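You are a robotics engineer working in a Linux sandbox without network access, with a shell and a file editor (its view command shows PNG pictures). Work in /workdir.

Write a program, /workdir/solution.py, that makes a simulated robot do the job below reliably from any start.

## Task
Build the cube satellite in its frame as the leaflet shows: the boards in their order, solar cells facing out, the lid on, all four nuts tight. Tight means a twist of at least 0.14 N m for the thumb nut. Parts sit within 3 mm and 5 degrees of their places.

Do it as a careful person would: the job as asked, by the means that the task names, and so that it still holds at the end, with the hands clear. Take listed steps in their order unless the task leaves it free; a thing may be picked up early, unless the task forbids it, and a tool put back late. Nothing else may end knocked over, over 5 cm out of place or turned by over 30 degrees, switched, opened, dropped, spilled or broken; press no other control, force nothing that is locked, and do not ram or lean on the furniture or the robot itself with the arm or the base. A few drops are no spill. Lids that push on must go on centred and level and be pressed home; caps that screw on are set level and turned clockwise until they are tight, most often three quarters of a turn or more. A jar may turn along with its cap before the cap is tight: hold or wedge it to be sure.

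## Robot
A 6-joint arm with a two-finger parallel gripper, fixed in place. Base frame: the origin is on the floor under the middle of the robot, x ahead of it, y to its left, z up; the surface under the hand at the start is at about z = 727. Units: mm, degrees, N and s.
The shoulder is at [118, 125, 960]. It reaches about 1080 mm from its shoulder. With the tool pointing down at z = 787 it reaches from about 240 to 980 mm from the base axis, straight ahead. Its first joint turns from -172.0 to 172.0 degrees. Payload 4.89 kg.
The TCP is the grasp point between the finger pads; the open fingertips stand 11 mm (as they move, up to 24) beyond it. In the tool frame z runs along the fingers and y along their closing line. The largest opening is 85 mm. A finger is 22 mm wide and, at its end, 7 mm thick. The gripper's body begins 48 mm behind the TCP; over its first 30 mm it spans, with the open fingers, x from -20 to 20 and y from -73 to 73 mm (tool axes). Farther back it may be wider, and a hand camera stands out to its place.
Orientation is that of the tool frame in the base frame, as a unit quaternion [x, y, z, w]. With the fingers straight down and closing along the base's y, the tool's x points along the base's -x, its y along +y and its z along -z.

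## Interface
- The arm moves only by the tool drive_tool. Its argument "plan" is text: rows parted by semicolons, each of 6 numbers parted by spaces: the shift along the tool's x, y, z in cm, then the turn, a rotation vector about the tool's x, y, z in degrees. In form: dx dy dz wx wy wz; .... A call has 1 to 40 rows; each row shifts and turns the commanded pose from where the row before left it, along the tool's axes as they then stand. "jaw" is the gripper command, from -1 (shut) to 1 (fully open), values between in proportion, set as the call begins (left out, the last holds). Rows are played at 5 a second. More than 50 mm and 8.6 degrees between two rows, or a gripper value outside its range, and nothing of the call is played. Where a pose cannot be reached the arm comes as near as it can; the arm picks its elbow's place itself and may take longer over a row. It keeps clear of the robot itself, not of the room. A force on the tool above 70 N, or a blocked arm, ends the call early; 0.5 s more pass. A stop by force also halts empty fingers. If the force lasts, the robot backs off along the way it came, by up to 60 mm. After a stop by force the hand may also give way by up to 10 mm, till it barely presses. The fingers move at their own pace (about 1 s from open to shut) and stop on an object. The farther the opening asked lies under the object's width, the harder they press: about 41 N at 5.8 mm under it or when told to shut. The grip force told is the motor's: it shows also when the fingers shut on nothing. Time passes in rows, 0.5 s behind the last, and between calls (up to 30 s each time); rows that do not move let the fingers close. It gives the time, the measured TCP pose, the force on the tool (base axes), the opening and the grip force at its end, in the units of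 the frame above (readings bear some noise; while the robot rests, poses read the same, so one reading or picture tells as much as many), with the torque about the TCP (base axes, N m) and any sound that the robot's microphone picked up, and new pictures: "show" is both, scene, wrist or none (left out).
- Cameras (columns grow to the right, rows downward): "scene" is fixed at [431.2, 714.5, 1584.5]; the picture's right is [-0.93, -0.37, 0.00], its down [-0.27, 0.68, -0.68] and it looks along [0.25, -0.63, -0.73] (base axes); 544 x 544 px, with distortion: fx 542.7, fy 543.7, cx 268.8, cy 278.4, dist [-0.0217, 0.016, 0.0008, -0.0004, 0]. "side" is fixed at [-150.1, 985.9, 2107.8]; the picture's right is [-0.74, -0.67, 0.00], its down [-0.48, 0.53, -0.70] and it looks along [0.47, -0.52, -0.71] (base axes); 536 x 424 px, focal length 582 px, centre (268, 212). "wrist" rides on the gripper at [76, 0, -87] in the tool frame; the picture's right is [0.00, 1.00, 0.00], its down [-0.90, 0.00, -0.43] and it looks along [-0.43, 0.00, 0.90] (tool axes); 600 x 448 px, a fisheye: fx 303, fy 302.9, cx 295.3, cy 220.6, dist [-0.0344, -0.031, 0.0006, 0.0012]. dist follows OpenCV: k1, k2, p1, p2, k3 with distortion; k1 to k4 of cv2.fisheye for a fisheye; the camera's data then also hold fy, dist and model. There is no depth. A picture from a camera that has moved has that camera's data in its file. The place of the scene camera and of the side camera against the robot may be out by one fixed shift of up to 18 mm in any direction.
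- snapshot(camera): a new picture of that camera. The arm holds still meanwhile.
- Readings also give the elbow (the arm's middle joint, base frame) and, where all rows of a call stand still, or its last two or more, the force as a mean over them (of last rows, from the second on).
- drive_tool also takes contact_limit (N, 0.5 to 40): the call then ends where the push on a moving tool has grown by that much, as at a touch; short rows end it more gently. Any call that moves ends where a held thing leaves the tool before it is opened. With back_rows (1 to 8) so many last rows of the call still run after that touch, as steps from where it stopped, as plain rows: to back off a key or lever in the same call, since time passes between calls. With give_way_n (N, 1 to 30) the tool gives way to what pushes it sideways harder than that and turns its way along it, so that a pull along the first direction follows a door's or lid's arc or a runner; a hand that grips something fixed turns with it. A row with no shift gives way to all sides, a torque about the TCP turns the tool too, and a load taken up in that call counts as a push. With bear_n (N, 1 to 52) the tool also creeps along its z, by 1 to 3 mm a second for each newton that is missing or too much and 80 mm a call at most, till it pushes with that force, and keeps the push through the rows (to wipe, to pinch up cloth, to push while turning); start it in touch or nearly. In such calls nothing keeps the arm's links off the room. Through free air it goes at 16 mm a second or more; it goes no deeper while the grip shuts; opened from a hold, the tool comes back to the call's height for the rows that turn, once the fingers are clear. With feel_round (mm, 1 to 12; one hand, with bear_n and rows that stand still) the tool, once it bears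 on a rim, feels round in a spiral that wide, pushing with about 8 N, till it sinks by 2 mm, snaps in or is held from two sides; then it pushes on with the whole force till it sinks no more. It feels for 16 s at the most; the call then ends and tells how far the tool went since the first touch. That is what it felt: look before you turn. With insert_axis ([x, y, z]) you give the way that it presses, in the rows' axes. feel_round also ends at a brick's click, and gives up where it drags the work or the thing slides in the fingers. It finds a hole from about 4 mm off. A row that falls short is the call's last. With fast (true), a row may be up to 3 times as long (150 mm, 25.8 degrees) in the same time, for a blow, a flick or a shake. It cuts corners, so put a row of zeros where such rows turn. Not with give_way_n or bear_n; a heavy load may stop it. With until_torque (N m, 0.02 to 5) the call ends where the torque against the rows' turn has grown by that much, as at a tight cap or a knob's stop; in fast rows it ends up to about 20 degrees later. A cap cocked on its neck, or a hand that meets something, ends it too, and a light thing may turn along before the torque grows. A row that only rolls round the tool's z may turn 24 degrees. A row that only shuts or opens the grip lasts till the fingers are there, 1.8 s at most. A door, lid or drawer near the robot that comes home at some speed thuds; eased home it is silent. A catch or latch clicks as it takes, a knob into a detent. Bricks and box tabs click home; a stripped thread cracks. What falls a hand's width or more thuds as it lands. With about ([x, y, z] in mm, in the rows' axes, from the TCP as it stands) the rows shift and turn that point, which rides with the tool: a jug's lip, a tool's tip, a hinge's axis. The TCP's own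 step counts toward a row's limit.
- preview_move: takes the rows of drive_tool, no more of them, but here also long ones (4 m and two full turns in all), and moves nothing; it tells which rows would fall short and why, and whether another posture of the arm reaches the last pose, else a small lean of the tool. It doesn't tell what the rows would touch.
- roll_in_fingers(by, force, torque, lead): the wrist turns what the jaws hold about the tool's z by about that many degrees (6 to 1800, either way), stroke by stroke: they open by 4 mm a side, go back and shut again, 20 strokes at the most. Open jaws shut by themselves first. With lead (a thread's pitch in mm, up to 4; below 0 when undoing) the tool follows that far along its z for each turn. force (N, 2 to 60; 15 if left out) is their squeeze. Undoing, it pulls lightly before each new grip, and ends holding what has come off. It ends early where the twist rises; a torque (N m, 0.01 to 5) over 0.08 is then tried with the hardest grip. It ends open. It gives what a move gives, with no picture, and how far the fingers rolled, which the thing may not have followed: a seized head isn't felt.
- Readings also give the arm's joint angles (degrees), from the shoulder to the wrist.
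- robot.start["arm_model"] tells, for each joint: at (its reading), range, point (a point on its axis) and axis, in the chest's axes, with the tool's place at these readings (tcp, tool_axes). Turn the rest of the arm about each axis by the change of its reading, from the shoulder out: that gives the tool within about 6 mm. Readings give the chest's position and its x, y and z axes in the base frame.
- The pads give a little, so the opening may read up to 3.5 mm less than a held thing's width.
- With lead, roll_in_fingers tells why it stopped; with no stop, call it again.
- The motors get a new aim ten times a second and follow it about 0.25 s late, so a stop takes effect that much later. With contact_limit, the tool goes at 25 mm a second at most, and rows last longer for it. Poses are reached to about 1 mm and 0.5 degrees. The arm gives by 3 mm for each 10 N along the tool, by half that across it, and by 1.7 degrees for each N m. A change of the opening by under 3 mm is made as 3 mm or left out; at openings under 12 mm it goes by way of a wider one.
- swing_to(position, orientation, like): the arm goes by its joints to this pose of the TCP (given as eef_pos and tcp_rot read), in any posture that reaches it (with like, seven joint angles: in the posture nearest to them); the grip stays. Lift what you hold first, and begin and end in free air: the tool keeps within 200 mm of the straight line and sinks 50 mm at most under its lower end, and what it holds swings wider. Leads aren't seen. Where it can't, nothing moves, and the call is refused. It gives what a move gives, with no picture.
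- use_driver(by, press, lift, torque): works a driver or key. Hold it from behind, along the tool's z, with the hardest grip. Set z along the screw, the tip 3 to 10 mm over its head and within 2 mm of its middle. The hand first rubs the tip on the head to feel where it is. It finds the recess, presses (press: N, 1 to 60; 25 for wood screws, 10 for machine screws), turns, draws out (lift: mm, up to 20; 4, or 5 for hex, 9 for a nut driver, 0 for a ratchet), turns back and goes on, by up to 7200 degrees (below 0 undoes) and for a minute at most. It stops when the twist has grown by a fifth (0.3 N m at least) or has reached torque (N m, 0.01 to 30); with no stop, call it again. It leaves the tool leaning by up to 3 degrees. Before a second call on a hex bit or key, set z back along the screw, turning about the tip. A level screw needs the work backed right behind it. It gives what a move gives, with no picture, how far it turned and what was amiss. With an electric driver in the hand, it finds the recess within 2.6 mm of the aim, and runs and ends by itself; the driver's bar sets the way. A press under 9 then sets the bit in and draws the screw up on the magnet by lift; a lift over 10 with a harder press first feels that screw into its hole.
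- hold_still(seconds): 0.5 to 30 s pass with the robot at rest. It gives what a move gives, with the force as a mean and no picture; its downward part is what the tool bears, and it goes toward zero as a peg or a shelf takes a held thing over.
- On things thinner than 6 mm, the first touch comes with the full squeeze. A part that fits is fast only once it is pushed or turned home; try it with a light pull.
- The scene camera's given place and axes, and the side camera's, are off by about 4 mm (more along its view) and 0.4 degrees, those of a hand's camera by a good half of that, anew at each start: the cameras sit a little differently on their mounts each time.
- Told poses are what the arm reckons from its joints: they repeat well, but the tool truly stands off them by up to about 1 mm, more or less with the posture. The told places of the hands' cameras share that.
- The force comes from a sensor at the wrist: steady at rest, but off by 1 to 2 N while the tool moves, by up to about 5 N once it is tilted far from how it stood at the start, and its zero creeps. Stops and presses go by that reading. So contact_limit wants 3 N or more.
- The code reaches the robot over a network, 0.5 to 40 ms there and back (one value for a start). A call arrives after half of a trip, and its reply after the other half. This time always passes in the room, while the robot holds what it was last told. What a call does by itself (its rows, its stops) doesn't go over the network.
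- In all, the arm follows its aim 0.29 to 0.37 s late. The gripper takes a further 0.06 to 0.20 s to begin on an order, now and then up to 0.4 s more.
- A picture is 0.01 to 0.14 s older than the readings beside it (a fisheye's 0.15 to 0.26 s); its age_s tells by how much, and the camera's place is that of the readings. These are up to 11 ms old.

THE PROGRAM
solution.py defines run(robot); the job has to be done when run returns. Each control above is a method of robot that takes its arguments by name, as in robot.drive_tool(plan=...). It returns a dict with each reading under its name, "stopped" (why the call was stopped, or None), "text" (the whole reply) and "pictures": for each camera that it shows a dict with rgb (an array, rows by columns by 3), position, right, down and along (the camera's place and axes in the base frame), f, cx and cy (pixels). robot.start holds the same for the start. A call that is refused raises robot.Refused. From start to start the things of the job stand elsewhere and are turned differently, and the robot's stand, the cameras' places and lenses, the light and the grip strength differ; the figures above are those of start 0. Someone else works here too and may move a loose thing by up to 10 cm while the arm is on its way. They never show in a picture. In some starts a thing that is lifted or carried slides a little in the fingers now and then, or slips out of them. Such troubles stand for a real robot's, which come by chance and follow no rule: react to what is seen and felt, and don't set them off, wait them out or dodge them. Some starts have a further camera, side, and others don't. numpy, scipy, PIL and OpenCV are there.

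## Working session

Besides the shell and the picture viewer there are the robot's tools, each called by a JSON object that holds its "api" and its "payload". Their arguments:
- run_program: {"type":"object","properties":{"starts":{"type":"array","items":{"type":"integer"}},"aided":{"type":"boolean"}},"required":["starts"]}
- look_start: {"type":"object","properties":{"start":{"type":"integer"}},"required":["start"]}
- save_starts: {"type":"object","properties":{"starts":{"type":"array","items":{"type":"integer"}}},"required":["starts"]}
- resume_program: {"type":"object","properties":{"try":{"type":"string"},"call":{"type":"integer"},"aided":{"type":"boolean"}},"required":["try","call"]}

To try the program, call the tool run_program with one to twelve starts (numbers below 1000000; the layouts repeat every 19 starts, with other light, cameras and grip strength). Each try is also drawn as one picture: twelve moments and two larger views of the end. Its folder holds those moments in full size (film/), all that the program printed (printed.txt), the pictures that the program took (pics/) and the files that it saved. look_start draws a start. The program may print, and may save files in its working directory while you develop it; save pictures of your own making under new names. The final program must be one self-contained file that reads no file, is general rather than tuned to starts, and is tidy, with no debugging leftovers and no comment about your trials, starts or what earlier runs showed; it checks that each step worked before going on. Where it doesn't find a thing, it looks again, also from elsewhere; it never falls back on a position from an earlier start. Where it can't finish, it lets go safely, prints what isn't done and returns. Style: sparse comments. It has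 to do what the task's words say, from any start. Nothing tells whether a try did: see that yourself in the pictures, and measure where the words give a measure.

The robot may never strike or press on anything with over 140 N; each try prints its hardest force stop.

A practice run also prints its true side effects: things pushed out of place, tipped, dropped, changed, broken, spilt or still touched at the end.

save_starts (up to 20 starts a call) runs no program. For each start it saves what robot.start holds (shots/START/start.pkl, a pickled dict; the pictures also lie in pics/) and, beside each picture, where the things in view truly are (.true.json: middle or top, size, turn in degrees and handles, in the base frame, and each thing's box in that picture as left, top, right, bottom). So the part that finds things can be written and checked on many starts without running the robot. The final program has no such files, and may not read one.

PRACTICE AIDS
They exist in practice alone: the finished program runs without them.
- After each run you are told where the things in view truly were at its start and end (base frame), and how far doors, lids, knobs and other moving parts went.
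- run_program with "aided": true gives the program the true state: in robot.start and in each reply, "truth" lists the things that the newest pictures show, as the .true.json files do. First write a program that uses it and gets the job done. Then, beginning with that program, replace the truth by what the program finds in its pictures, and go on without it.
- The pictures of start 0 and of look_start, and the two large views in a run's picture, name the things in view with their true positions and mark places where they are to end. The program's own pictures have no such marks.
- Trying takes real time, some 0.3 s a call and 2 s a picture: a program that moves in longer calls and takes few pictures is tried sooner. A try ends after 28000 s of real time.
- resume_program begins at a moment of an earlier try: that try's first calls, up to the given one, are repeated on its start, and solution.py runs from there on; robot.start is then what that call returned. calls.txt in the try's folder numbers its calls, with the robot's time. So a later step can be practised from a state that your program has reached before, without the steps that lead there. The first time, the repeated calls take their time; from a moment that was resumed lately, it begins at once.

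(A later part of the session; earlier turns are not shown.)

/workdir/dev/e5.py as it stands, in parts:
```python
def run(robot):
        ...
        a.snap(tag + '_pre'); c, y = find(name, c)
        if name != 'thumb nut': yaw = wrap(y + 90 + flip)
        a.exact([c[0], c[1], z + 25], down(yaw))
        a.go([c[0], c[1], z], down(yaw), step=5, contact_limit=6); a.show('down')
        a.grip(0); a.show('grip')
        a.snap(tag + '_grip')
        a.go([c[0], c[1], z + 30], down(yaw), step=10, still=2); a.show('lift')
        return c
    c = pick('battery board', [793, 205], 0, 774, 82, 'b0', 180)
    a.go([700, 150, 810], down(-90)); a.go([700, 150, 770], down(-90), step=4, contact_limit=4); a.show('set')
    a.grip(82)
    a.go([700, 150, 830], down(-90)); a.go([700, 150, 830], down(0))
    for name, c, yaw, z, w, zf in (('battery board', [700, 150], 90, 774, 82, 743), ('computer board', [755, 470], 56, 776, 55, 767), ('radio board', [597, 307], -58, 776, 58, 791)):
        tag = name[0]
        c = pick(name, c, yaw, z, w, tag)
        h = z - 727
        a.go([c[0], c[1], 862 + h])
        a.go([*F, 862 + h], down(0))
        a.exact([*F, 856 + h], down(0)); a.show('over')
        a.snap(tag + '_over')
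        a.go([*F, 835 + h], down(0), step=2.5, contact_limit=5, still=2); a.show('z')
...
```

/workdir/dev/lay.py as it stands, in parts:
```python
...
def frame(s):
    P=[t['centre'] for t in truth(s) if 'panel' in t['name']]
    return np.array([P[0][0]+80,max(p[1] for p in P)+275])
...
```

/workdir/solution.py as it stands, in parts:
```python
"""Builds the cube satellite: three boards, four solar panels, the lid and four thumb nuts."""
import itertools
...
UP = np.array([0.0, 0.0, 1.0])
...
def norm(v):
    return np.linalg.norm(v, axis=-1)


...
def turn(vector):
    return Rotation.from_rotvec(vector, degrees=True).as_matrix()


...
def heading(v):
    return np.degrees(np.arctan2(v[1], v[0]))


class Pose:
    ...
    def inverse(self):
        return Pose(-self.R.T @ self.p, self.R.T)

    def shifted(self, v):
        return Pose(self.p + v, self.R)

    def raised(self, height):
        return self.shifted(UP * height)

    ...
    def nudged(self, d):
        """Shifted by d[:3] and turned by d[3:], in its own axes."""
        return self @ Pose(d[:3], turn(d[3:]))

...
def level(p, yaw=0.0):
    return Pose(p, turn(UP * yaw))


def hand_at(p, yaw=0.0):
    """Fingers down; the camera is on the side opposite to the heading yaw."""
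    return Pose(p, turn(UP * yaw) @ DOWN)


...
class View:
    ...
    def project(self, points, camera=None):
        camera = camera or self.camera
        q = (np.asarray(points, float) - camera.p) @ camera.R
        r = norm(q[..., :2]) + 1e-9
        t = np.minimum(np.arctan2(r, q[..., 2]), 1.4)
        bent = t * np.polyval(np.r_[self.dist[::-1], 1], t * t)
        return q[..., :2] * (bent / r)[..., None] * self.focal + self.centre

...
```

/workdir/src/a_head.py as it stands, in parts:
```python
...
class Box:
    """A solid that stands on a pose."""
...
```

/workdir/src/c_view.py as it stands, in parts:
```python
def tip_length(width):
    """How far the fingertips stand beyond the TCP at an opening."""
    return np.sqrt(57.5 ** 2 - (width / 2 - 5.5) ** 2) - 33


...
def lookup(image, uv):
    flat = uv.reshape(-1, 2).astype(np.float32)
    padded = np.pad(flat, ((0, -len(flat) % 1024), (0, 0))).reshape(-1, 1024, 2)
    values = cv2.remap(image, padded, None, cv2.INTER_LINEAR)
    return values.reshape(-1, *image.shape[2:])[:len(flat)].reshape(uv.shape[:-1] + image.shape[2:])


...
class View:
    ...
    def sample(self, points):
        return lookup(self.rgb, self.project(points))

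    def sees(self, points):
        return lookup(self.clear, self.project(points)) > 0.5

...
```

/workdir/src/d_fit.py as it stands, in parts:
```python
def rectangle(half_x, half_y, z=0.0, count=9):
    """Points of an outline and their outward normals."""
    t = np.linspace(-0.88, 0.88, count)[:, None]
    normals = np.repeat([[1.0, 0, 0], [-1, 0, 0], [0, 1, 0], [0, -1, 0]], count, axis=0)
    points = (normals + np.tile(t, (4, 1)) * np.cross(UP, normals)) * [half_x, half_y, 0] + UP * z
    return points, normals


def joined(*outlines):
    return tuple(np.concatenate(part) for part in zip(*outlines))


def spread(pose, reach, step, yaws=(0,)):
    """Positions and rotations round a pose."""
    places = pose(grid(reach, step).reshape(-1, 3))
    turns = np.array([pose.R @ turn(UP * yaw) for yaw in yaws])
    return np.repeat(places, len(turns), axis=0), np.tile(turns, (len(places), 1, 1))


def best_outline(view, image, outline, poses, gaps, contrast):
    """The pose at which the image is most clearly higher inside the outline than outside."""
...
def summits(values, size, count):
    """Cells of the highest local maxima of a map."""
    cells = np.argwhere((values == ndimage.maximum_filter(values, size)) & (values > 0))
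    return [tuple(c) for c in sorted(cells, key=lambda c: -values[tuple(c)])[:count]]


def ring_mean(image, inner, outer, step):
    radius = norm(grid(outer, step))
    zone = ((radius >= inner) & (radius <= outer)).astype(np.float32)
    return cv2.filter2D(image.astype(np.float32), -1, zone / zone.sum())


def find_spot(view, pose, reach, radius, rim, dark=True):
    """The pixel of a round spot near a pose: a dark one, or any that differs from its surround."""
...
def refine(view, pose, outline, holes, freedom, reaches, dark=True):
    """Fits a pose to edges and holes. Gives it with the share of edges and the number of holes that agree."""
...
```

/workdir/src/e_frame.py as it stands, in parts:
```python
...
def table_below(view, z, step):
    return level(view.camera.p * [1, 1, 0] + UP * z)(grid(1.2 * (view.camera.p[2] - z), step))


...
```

View /workdir/v/a.png

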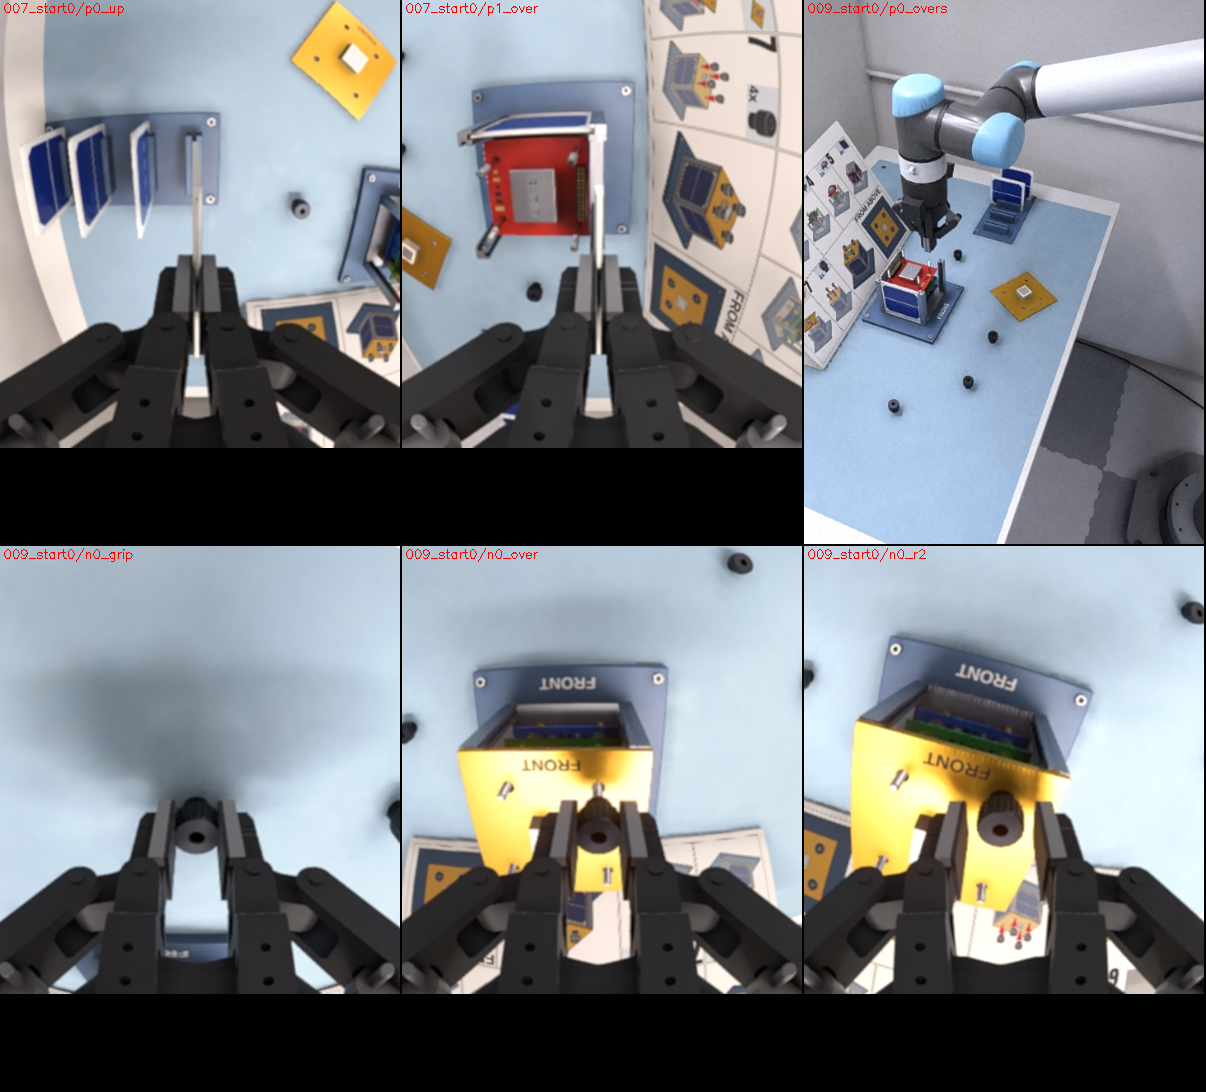

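```bash
cd /workdir && cp -r src dev/src_old1 && cat > src/f_parts.py <<'EOF'


def mat_colour(view, frame):
    points = np.concatenate([rectangle(half, half, 0, 30)[0][30:] for half in (100, 120, 140)])
    return np.median(view.sample(frame(points))[view.sees(frame(points))], axis=0)


def tinted(view, tint):
    """How much of a colour each pixel has, set against the mat."""
    levels = np.log((cv2.GaussianBlur(view.rgb, (0, 0), 0.7) + 6) / (view.mat + 6)).astype(np.float32)
    return tint(*np.moveaxis(levels, -1, 0))


class Grip:
    """A way to take a part; direct if the part can be fitted without taking it anew."""

    def __init__(self, width, opening, tips, yaw, tilt, cost, direct):
        self.width, self.opening, self.cost, self.direct = width, opening, cost, direct
        corner = 11 * abs(np.sin(np.radians(tilt)))
        self.hand = hand_at(UP * (tips + corner), yaw).nudged([0, 0, 0, 0, tilt, 0]) @ Pose(-UP * tip_length(width))


class Plate:
    """A flat square part with the four keyed holes and a block on top to take it by."""

    def __init__(self, name, tint, half, top, height, block, tips, seat):
        self.name, self.tint, self.half, self.top, self.height, self.seat = name, tint, half, top, height, seat
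        self.holes = RODS + UP * top
        self.square = rectangle(half, half, top, 8)
        points, normals = rectangle(half, half, top, 14)
        board = half < 45
        covered = (normals[:, 0] > 0) | (normals[:, 0] == 0) & (block > 60)
        keep = ~(covered & (np.abs(np.cross(points, normals)[:, 2]) < 24) & board)
        self.edges = points[keep], normals[keep]
        self.grips = []
        for yaw, tilt in itertools.product((0, 180, 90, -90), range(-30, 31, 6)):
            if board and yaw % 180:
                self.grips.append(Grip(2 * half, 85, top - 12, yaw, tilt, 40 + abs(tilt), False))
            else:
                self.grips.append(Grip(block, block + 18, tips, yaw, tilt, abs(tilt) + abs(yaw) / 90, yaw == tilt == 0))

    def box(self, pose):
        return Box(pose, self.half, self.half, self.height)

    def sightings(self, view, table):
        """Rough places of what has the part's colour and shape, with a score."""
        image = tinted(view, self.tint)
        places = table_below(view, table + self.top, 4)
        amount = np.clip(lookup(image * view.clear, view.project(places)), 0, 0.5)
        likeness = ring_mean(amount, 22, self.half, 4) - ring_mean(amount, 1.45 * self.half, 1.9 * self.half, 4)
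        found = []
        for cell in summits(likeness - 0.04, 15, 3):
            poses = spread(level([*places[cell][:2], table]), 16, 4, range(0, 90, 6))
            found.append(best_outline(view, image, self.square, poses, (3, 6), 0.15))
        return [(score, pose) for score, pose in found if score > 0.4]

    def locate(self, view, near, reach):
        """The pose of the part if it lies near a place, else None."""
        image = tinted(view, self.tint)
        score, pose = best_outline(view, image, self.square, spread(near, reach, 3, range(0, 90, 5)), (3, 6), 0.15)
        if score < 0.4:
            return None
        pose = best_outline(view, image, self.square, spread(pose, 3, 1, range(-4, 5)), (1.5,), 0.3)[1]
        pose = refine(view, pose, self.square, [], ON_TABLE, (2.5,))[0]
        sides = [pose.nudged([0, 0, 0, 0, 0, a]) for a in (0, 90, 180, 270)]
        counts = [sum(find_spot(view, side @ Pose(hole), 2, 3.0, 4.8) is not None for hole in self.holes) for side in sides]
        if max(counts) < 3 or counts.count(max(counts)) > 1:
            return None
        pose, share, holes = refine(view, sides[np.argmax(counts)], self.edges, self.holes, ON_TABLE, (2, 1.5))
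        return level(pose.p, pose.yaw) if holes >= 3 and share > 0.4 else None

    def in_hand(self, view, expected):
        return expected


def darkness(view):
    return -np.log(cv2.GaussianBlur(view.rgb.mean(-1), (0, 0), 0.7) + 6)


def circle(radius, z):
    normals = np.array([turn(UP * a)[:, 0] for a in range(0, 360, 20)])
    return radius * normals + UP * z, normals


class Nut:
    name, half, height, seat = 'thumb nut', 9.5, 22, 110

    def __init__(self):
        self.grips = [Grip(19, 36, 10, yaw, tilt, abs(tilt) + abs(yaw) / 90, tilt == 0)
                      for yaw in range(-180, 180, 15) for tilt in range(-24, 25, 6)]

    def box(self, pose):
        return Box(pose, self.half, self.half, self.height)

    def sightings(self, view, table):
        image = darkness(view)
        places = table_below(view, table + 15, 2.5)
        below = lookup(image, view.project(places))
        steep = norm(places - view.camera.p) < 1.3 * (view.camera.p[2] - table)
        likeness = (ring_mean(below, 0, 7, 2.5) - ring_mean(below, 16, 22, 2.5)) * view.sees(places) * steep
        found = []
        for cell in summits(likeness - 0.2, 9, 12):
            poses = spread(level([*places[cell][:2], table]), 4, 1)
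            score, pose = best_outline(view, image, circle(11, 15), poses, (5, 8), 0.3)
            around = lookup(image, view.project(pose(circle(21, 15)[0])))
            if score > 0.6 and np.subtract(*np.percentile(around, [70, 20])) < 0.25:
                found.append((score, pose))
        return found

    def locate(self, view, near, reach):
        """The place of an upright nut: a black hole in a dark disc."""
        image = darkness(view)
        pose = best_outline(view, image, circle(9.5, 22), spread(near, reach, 1.5), (3.5,), 0.2)[1]
        pixel = find_spot(view, pose.raised(22), 6, 3.2, 6.5)
        if pixel is None:
            return None
        shift = least_squares(lambda x: view.project(pose([*x, 22])) - pixel, [0, 0]).x
        pose = level(pose([*shift, 0]))
        points, normals = circle(9.5, 22)
        far = normals @ (pose.p - view.camera.p) > 0
        score = best_outline(view, image, (points[far], normals[far]), spread(pose, 0, 1), (2,), 0.15)[0]
        return pose if score > 0.6 else None

    def in_hand(self, view, expected):
        return expected


BATTERY = Plate('battery board', lambda r, g, b: b - g, 39, 24, 44, 65, 29, 16)
COMPUTER = Plate('computer board', lambda r, g, b: g - np.maximum(r, b), 39, 24, 40, 38, 27, 40)
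RADIO = Plate('radio board', lambda r, g, b: r - np.maximum(g, b) - np.abs(g - b), 39, 24, 39, 40, 27, 64)
LID = Plate('lid', lambda r, g, b: np.minimum(r, g) - b, 51, 4, 17, 25, 6, 106)
NUT = Nut()
ON_TABLE = np.array([20, 20, 0.01, 0.01, 0.01, 20])

# Panel axes: x along its width, y out of the cells, z up from its foot.
FACE = Pose([0, 1.5, 44.5], turn([-90, 0, 0]))
RACK_PITCH = 46.7


def cell_outline(depth):
    """The edges of a panel's cells, down to a depth under their top, in the axes of its face."""
    sides = [([side * 37.5, y - 37, 0], [side, 0, 0]) for side in (-1, 1) for y in np.arange(9, depth, 4)]
    top = [([x, -37, 0], [0, -1, 0]) for x in range(-24, 25, 8)]
    return tuple(np.array(part, float) for part in zip(*sides, *top))


def standing(outline, pose):
    return pose(outline[0]), outline[1] @ pose.R.T


def blue(r, g, b):
    return b - r


def find_rack(view, table):
    """A score and the middle of the row of four panels."""
    image = tinted(view, blue)
    places = table_below(view, table + 70, 5)
    likeness = ring_mean(np.clip(lookup(image * view.clear, view.project(places)) - 0.5, 0, 0.5), 0, 80, 5)
    row = joined(*(standing(cell_outline(22), FACE.shifted([0, k * RACK_PITCH, 0])) for k in (-1.5, -0.5, 0.5, 1.5)))
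    best = 0, None
    for cell in summits(likeness - 0.03, 25, 2):
        near = level([*places[cell][:2], table + 5])
        facing = heading(view.camera.p - near.p) - 90
        pose = best_outline(view, image, row, spread(near, 48, 4, facing + np.arange(-72, 73, 6)), (4,), 0.5)[1]
        found = best_outline(view, image, row, spread(pose, 4, 1, range(-4, 5)), (2, 4), 0.5)
        best = max(best, found, key=lambda t: t[0])
    return best


def locate_panel(view, near):
    """The pose of a panel that stands near a place with its cells toward the camera, or None."""
    image = tinted(view, blue)
    outline = cell_outline(55)
    score, pose = best_outline(view, image, standing(outline, FACE), spread(near, 20, 1.5, (-3, 0, 3)), (1.5, 3), 0.5)
    if score < 0.6:
        return None
    face, share, _ = refine(view, pose @ FACE, outline, [], np.array([10, 0.3, 10, 1, 2, 0.5]), (2, 1.5))
    return face @ FACE.inverse() if share > 0.7 else None


LEAFLET_LEAN = turn([0, 37, 0])


def find_leaflet(view, frame):
    """A score and the middle of the lower edge of the leaflet that leans behind the frame."""
    image = tinted(view, lambda r, g, b: r - b)
    foot = [([0, y, 0], [0, 0, -1]) for y in range(-190, 191, 20)]
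    ends = [([0, 200 * side, z], [0, side, 0]) for side in (-1, 1) for z in range(10, 80, 15)]
    outline = standing([np.array(part, float) for part in zip(*foot, *ends)], Pose(R=LEAFLET_LEAN))
    poses = spread(frame.nudged([120, 0, 0, 0, 0, 0]), 150, 6, range(-18, 19, 3))
    behind = np.abs(frame.inverse()(poses[0])[:, 0] - 120) < 80
    return best_outline(view, image, outline, (poses[0][behind], poses[1][behind]), (4, 8), 0.12)
EOF
cat runs/009_start0/solution.py | sed -n '/^def run/,$p'; sed -n '/^def run/,$p' runs/007_start0/solution.py; cat runs/009_start0/printed.txt | cut -c1-260 | head -60
```

```text
def run(robot):
    a = Arm(robot)
    F = np.array([814.5, 70.2])
    OFF = np.array([-1, 1.])
    def find(name, near):
        t = min((t for t in a.truth if t['name'] == name), key=lambda t: np.linalg.norm(np.array(t['centre'][:2]) - near))
        return np.array(t['centre'][:2]) + OFF, t['yaw']
    def tr(name):
        print([(t['centre'], t['yaw'], t['tilt'], t['foot_top_z']) for t in a.truth if name in t['name'] and t['centre'][2] > 780])
    def wrap(x): return (x + 180) % 360 - 180
    for k, (y, pyaw, yaw, off) in enumerate(((-299, 0, 90, [-46, 0]), (-345, -180, 0, [0, -46]))):
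        tag = 'p%d' % k
        c = np.array([735, y]) + OFF
        a.go([*c, 920], down(pyaw / 2), jaw=jaw(24)); a.exact([*c, 865], down(pyaw))
        a.snap(tag + '_pre')
        a.go([*c, 810], down(pyaw), step=5, contact_limit=6); a.show('down')
        a.grip(0); a.show('grip')
        a.go([*c, 830], down(pyaw), step=4, still=2); a.show('lift'); a.snap(tag + '_l'); tr('panel')
        a.go([*c, 940], down(pyaw)); a.snap(tag + '_up'); tr('panel')
        a.go([*(c + F) / 2, 950], down((pyaw + yaw) / 2))
        T = F + off
        a.go([*T, 945], down(yaw))
        a.exact([*T, 928], down(yaw)); a.show('over'); a.snap(tag + '_over');  a.snap(tag + '_overs', 'scene'); tr('panel')
        a.go([*T, 900], down(yaw), step=3, contact_limit=4, still=2); a.show('z')
        if a.p[2] > 902:
            a.drive([np.zeros(6)] * 2, bear_n=8, feel_round=3); a.show('feel')
        a.go([*a.p[:2], 841], down(yaw), step=4, contact_limit=8); a.show('on')
        a.grip(12); a.show('open')
        a.go([*a.p[:2], 860], down(yaw), contact_limit=8, step=5); a.show('out')
        a.go([*F, 900], down(yaw))
        a.snap(tag + '_out'); tr('panel')
    c = np.array([610, -39])
    a.go([*c, 900], down(0), jaw=jaw(45)); a.go([*c, 830], down(-33)); a.snap('l_pre'); c, y = find('antenna lid', c); yaw = wrap(y + 90)
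    a.exact([*c, 780], down(yaw)); z = 755
    a.go([*c, z], down(yaw), step=4, contact_limit=6); a.show('down')
    a.grip(0); a.show('grip'); a.snap('l_grip'); h = z - 727
    a.go([*c, 870 + h]); a.go([*F, 870 + h], down(0)); a.exact([*F, 857 + h], down(0)); a.show('over'); a.snap('l_over'); tr('lid')
    a.go([*F, 830 + h], down(0), step=2, contact_limit=5, still=2); a.show('z')
    if a.p[2] > 838 + h:
        a.drive([np.zeros(6)] * 2, bear_n=8, feel_round=3); a.show('feel')
    a.drive([np.zeros(6)] * 6, bear_n=10); a.show('bear')
    a.grip(34); a.go([*F, 920], down(0)); a.snap('l_out'); tr('lid')
    for k, (c, r) in enumerate((([630, 96], [-30, 24]), ([636, 210], [30, 30]))):
        tag = 'n%d' % k
        a.go([*c, 920], down(0), jaw=jaw(40)); a.go([*c, 810], down(0)); a.snap(tag + '_pre'); c, y = find('thumb nut', c)
        a.exact([*c, 785], down(0)); z = 760
        a.go([*c, z], down(0), step=4, contact_limit=6); a.show('down')
        a.grip(0); a.show('grip'); a.snap(tag + '_grip'); h = z - 727
        T = F + r
        a.go([*c, 880 + h]); a.go([*T, 880 + h], down(0)); a.exact([*T, 856 + h], down(0)); a.show('over'); a.snap(tag + '_over'); tr('nut')
        a.go([*T, 835 + h], down(0), step=1.5, contact_limit=4, still=2); a.show('z'); a.snap(tag + '_on'); tr('nut')
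        if k == 0:
            for i in range(4):
                a.take(robot.roll_in_fingers(by=720, force=15, torque=0.2, lead=1.0)); a.sync(); a.show('roll'); print(a.o['text'])
                a.snap(tag + '_r%d' % i); tr('nut')
                if a.o['stopped']: break
        else:
            a.drive([np.zeros(6)] * 4, bear_n=4); a.show('bear')
            for i in range(7):
                a.drive([[0, 0, 0, 0, 0, 20]], bear_n=3, until_torque=.2); a.show('turn')
            a.grip(30); a.snap(tag + '_r'); tr('nut')
        a.go([*a.p[:2], 930])
def run(robot):
    a = Arm(robot)
    F = np.array([814., 71])
    OFF = np.array([-1, 1.])
    def find(name, near):
        t = min((t for t in a.truth if t['name'] == name), key=lambda t: np.linalg.norm(np.array(t['centre'][:2]) - near))
        return np.array(t['centre'][:2]) + OFF, t['yaw']
    def wrap(x): return (x + 180) % 360 - 180
    def pick(name, c, yaw, z, w, tag, flip=0):
        a.go([a.p[0], a.p[1], 900])
        a.go([c[0], c[1], 900], down(0), jaw=jaw(w)); a.go([c[0], c[1], 860], down(yaw))
        a.snap(tag + '_pre'); c, y = find(name, c)
        if name != 'thumb nut': yaw = wrap(y + 90 + flip)
        a.exact([c[0], c[1], z + 25], down(yaw))
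        a.go([c[0], c[1], z], down(yaw), step=5, contact_limit=6); a.show('down')
        a.grip(0); a.show('grip')
        a.snap(tag + '_grip')
        a.go([c[0], c[1], z + 30], down(yaw), step=10, still=2); a.show('lift')
        return c
    c = pick('battery board', [793, 205], 0, 774, 82, 'b0', 180)
    a.go([700, 150, 810], down(-90)); a.go([700, 150, 770], down(-90), step=4, contact_limit=4); a.show('set')
    a.grip(82)
    a.go([700, 150, 830], down(-90)); a.go([700, 150, 830], down(0))
    for name, c, yaw, z, w, zf in (('battery board', [700, 150], 90, 774, 82, 743), ('computer board', [755, 470], 56, 776, 55, 767), ('radio board', [597, 307], -58, 776, 58, 791)):
        tag = name[0]
        c = pick(name, c, yaw, z, w, tag)
        h = z - 727
        a.go([c[0], c[1], 862 + h])
        a.go([*F, 862 + h], down(0))
        a.exact([*F, 856 + h], down(0)); a.show('over')
        a.snap(tag + '_over')
        a.go([*F, 835 + h], down(0), step=2.5, contact_limit=5, still=2); a.show('z')
        if a.p[2] - h > 840:
            a.drive([np.zeros(6)] * 2, bear_n=8, feel_round=3); a.show('feel')
        a.go([*a.p[:2], zf + h - 2], down(0), step=5, contact_limit=12); a.show('on')
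        for f in (10, 20):
            a.drive([np.zeros(6)] * 6, bear_n=f); a.show('bear%d' % f)
        a.grip(w - 6); a.show('open')
        a.go([*F, 920], down(0), contact_limit=8); a.show('out')
        a.snap(tag + '_out'); print([t for t in a.truth if name in t['name']])
    for k, (y, pyaw, yaw, off) in enumerate(((-205, 0, 0, [0, 47]), (-251, 0, -90, [47, 0]), (-299, 0, 90, [-47, 0]), (-345, 180, 0, [0, -47]))):
        tag = 'p%d' % k
        c = np.array([735, y]) + OFF
        a.go([*c, 920], down(pyaw / 2), jaw=jaw(24)); a.exact([*c, 865], down(pyaw))
        a.snap(tag + '_pre')
        a.go([*c, 832], down(pyaw), step=5, contact_limit=6); a.show('down')
        a.grip(0); a.show('grip')
        a.go([*c, 850], down(pyaw), step=4, still=2); a.show('lift')
        a.go([*c, 950], down(pyaw)); a.snap(tag + '_up')
        a.go([*(c + F) / 2, 960], down((pyaw + yaw) / 2))
        T = F + off
        a.go([*T, 955], down(yaw))
        a.exact([*T, 940], down(yaw)); a.show('over'); a.snap(tag + '_over')
        for z in (935, 932, 929, 925, 915, 890, 860, 846, 843, 840):
            a.go([*T, z], down(yaw), step=3, contact_limit=4, still=2); a.show('z%d' % z)
            if a.o['stopped'] or a.F[2] > 3: break
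        a.snap(tag + '_in')
        if a.p[2] > 900:
            a.drive([np.zeros(6)] * 2, bear_n=8, feel_round=3); a.show('feel')
            a.go([*a.p[:2], 840], down(yaw), step=5, contact_limit=8); a.show('on')
        a.grip(12); a.show('open')
        a.go([*a.p[:2], 920], down(yaw), contact_limit=8, step=5); a.show('out')
        a.snap(tag + '_out'); print([t for t in a.truth if 'panel' in t['name'] and t['centre'][1] > 0])
down t 253.7 [ 733.9 -298.6  809.8] [0.11 0.11 0.11] F [-0.5  0.4  0.6] M [-0.06, -0.07, 0.01] w 23.9 0.2  
grip t 255.1 [ 733.8 -298.6  809.8] [0.11 0.11 0.11] F [-0.25  0.3   0.58] M [-0.06, -0.06, 0.0] w 2.7 35.1  
lift t 257.3 [ 733.7 -298.4  829.7] [0.11 0.11 0.11] F [-0.13  0.13 -0.61] M [0.01, -0.03, -0.01] w 2.7 35.5  
[([815.0, 116.0, 787.0], -180.0, 0, [743.0, 832.0]), ([861.0, 70.0, 787.0], 90.0, 0, [743.0, 832.0]), ([735.0, -298.0, 796.0], -180.0, 0, [752.0, 841.0])]
[([815.0, 116.0, 787.0], -180.0, 0, [743.0, 832.0]), ([861.0, 70.0, 787.0], 90.0, 0, [743.0, 832.0])]
over t 264.9 [768.6  70.1 928.7] [ 0.08 -0.41 90.  ] F [-0.1  0.1  0.4] M [0.0, -0.01, 0.02] w 0.0 32.6  
[([815.0, 116.0, 787.0], -180.0, 0, [743.0, 832.0]), ([861.0, 70.0, 787.0], 90.0, 0, [743.0, 832.0])]
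z t 268.0 [768.7  70.9 900.6] [-0.16  0.   90.  ] F [-0.14  0.3   0.23] M [-0.05, -0.03, 0.0] w 0.0 32.8  
on t 271.6 [768.1  70.6 842.7] [-0.16  0.   90.  ] F [-0.4  0.8  0. ] M [-0.1, -0.03, 0.0] w 0.0 33.0  
open t 273.0 [768.1  70.6 842.7] [-0.16  0.   90.  ] F [-0.25  0.48  0.46] M [-0.05, -0.01, 0.0] w 12.2 0.0  
out t 274.4 [768.   70.6 860.9] [-0.16  0.   90.  ] F [-0.5  0.3 -0.1] M [-0.05, -0.06, -0.02] w 12.2 0.1  
[([815.0, 116.0, 787.0], -180.0, 0, [743.0, 832.0]), ([861.0, 70.0, 787.0], 90.0, 0, [743.0, 832.0])]
down t 290.4 [ 733.3 -343.5  809.7] [  0.11   0.11 179.89] F [-0.6  0.3  0.2] M [-0.03, -0.07, 0.0] w 23.9 0.0  
grip t 291.8 [ 733.5 -343.6  809.8] [  0.23   0.34 179.89] F [-0.17  0.04  0.45] M [-0.03, -0.03, 0.02] w 2.7 35.5  
lift t 294.0 [ 733.7 -343.6  830.3] [ -0.11  -0.46 179.89] F [-0.33  0.29 -0.63] M [0.0, 0.01, -0.01] w 2.7 35.8  
[([815.0, 116.0, 787.0], -180.0, 0, [743.0, 832.0]), ([861.0, 70.0, 787.0], 90.0, 0, [743.0, 832.0]), ([735.0, -344.0, 797.0], 180.0, 1, [752.0, 842.0])]
[([815.0, 116.0, 787.0], -180.0, 0, [743.0, 832.0]), ([861.0, 70.0, 787.0], 90.0, 0, [743.0, 832.0]), ([735.0, -343.0, 907.0], 180.0, 0, [862.0, 951.0])]
over t 305.7 [814.3  24.7 927.8] [ 0.    0.   -0.11] F [-0.2  0.1 -0.4] M [0.0, -0.02, 0.01] w 2.7 35.1  
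[([815.0, 116.0, 787.0], -180.0, 0, [743.0, 832.0]), ([861.0, 70.0, 787.0], 90.0, 0, [743.0, 832.0]), ([814.0, 25.0, 895.0], 0.0, 0, [850.0, 939.0])]
z t 308.1 [814.2  25.  910.9] [-0.    0.11 -0.11] F [ 0.  -0.3  0.6] M [0.05, 0.05, 0.02] w 2.7 36.1 stopped in row 9: the force on the tool changed by as much as was asked; the commanded pose now lies on the row's line, as far along as the tool got {'stopped 
feel t 317.3 [815.5  22.8 832.5] [ 0.69 -0.12  0.23] F [-0.58  0.31  2.84] M [-0.09, -0.01, 0.01] w 2.7 36.1 stopped in row 2: it sank and bears again, or is held from two sides; the commanded pose is now the measured one {'the tool went since the first touch'
on t 318.5 [815.3  23.2 841.9] [-0.11  0.    0.23] F [-0.4  0.  -0.7] M [0.0, -0.05, 0.0] w 2.7 35.2  
open t 319.5 [815.3  23.3 841.9] [-0.11  0.    0.23] F [-0.27  0.15 -0.44] M [-0.03, 0.01, 0.0] w 12.2 0.1  
out t 320.9 [815.3  23.1 859.4] [-0.11 -0.   -0.34] F [-0.6  0.7 -0.1] M [-0.09, -0.08, -0.01] w 12.2 0.0  
[([815.0, 116.0, 787.0], -180.0, 0, [743.0, 832.0]), ([861.0, 70.0, 787.0], 90.0, 0, [743.0, 832.0]), ([815.0, 23.0, 787.0], 0.0, 0, [743.0, 832.0])]
down t 332.0 [609.2 -37.5 755.1] [ -0.19  -0.17 -32.88] F [0.1 0.4 0.3] M [-0.05, 0.03, 0.01] w 44.8 0.1  
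grip t 333.4 [609.2 -37.5 755.2] [ -0.19  -0.17 -32.88] F [-0.12  0.16  0.5 ] M [0.11, 0.16, 0.04] w 25.1 41.0  
over t 341.2 [814.   69.9 884.8] [-0.46  0.    0.  ] F [-0.4  0.2 -1.2] M [-0.04, -0.04, 0.0] w 25.1 40.4  
[([816.0, 70.0, 865.0], -90.0, 0, [856.0, 874.0])]
z t 344.9 [814.   70.  860.8] [-0.23 -0.23  0.  ] F [-1.66  0.1   3.68] M [0.05, -0.07, 0.06] w 25.1 41.1 stopped in row 16: the force on the tool changed by as much as was asked; the commanded pose now lies on the row's line, as far along as the tool got {'st
bear t 346.7 [814.1  69.9 860.7] [-0.23 -0.34  0.  ] F [-2.74  0.44  7.17] M [-0.18, -0.07, -0.12] w 24.7 40.9  
[([816.0, 70.0, 841.0], -90.0, 0, [833.0, 850.0])]
down t 358.9 [629.1  97.1 759.9] [0.11 0.23 0.  ] F [-0.5  0.5  0.3] M [-0.07, -0.07, 0.01] w 39.9 0.1  
grip t 360.3 [629.   97.1 759.9] [0.11 0.23 0.  ] F [-0.57  0.35  0.49] M [-0.05, -0.09, 0.01] w 18.2 40.6  
over t 365.0 [784.2  94.1 888.9] [0.11 0.   0.  ] F [-0.4  0.5 -0.1] M [-0.07, -0.05, 0.0] w 18.2 40.5  
[([785.0, 94.0, 867.0], 105.0, 1, [856.0, 878.0])]
z t 368.0 [783.9  93.7 874.8] [0.11 0.   0.  ] F [-0.9 -0.1  0.2] M [-0.05, -0.04, 0.03] w 18.2 40.5 stopped in row 12: the force on the tool changed by as much as was asked; the commanded pose now lies on the row's line, as far along as the tool got {'stopped
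[([785.0, 94.0, 853.0], 105.0, 0, [842.0, 864.0])]
roll t 418.0 [784.7  93.8 873.8] [-0.57 -0.46 -0.46] F [-0.47  0.26 -0.03] M [-0.02, -0.04, 0.01] w 28.5 0.1  {'fingers rolled': 720.0, 'strokes': 6}
time: 418.0
eef_pos: [784.7, 93.8, 873.8]
tcp_rot: [0.004, 1.0, -0.005, 0.004]
wrist_force: [-0.2, 0.2, -0.3]
mean force: [-0.47, 0.26, -0.03]
moment: [-0.02, -0.04, 0.01]
grip_width: 28.5
gripper_force: 0.1
joint angles: [-3.0, 38.8, 0.0, 77.9, 117.3, 90.6, -2.6]
elbow: [326.0, -6.8, 1290.9]
chest position: [-0.0, -0.0, 960.3]
chest axes: [[1.0, 0.0, 0.0], [0.0, 1.0, 0.0], [0.0, 0.0, 1.0]]
fingers rolled: 720.0
strokes: 6
[([785.0, 94.0, 851.0], 105.0, 0, [840.0, 862.0])]
roll t 468.4 [784.7  94.1 872.8] [-1.26 -0.69 -0.45] F [-0.53  0.26  0.11] M [-0.04, -0.05, 0.02] w 28.5 0.0  {'fingers rolled': 720.0, 'strokes': 6}
time: 468.4
eef_pos: [784.7, 94.1, 872.8]
tcp_rot: [0.004, 1.0, -0.011, 0.006]
wrist_force: [-0.4, 0.4, 0.3]
mean force: [-0.53, 0.26, 0.11]
```

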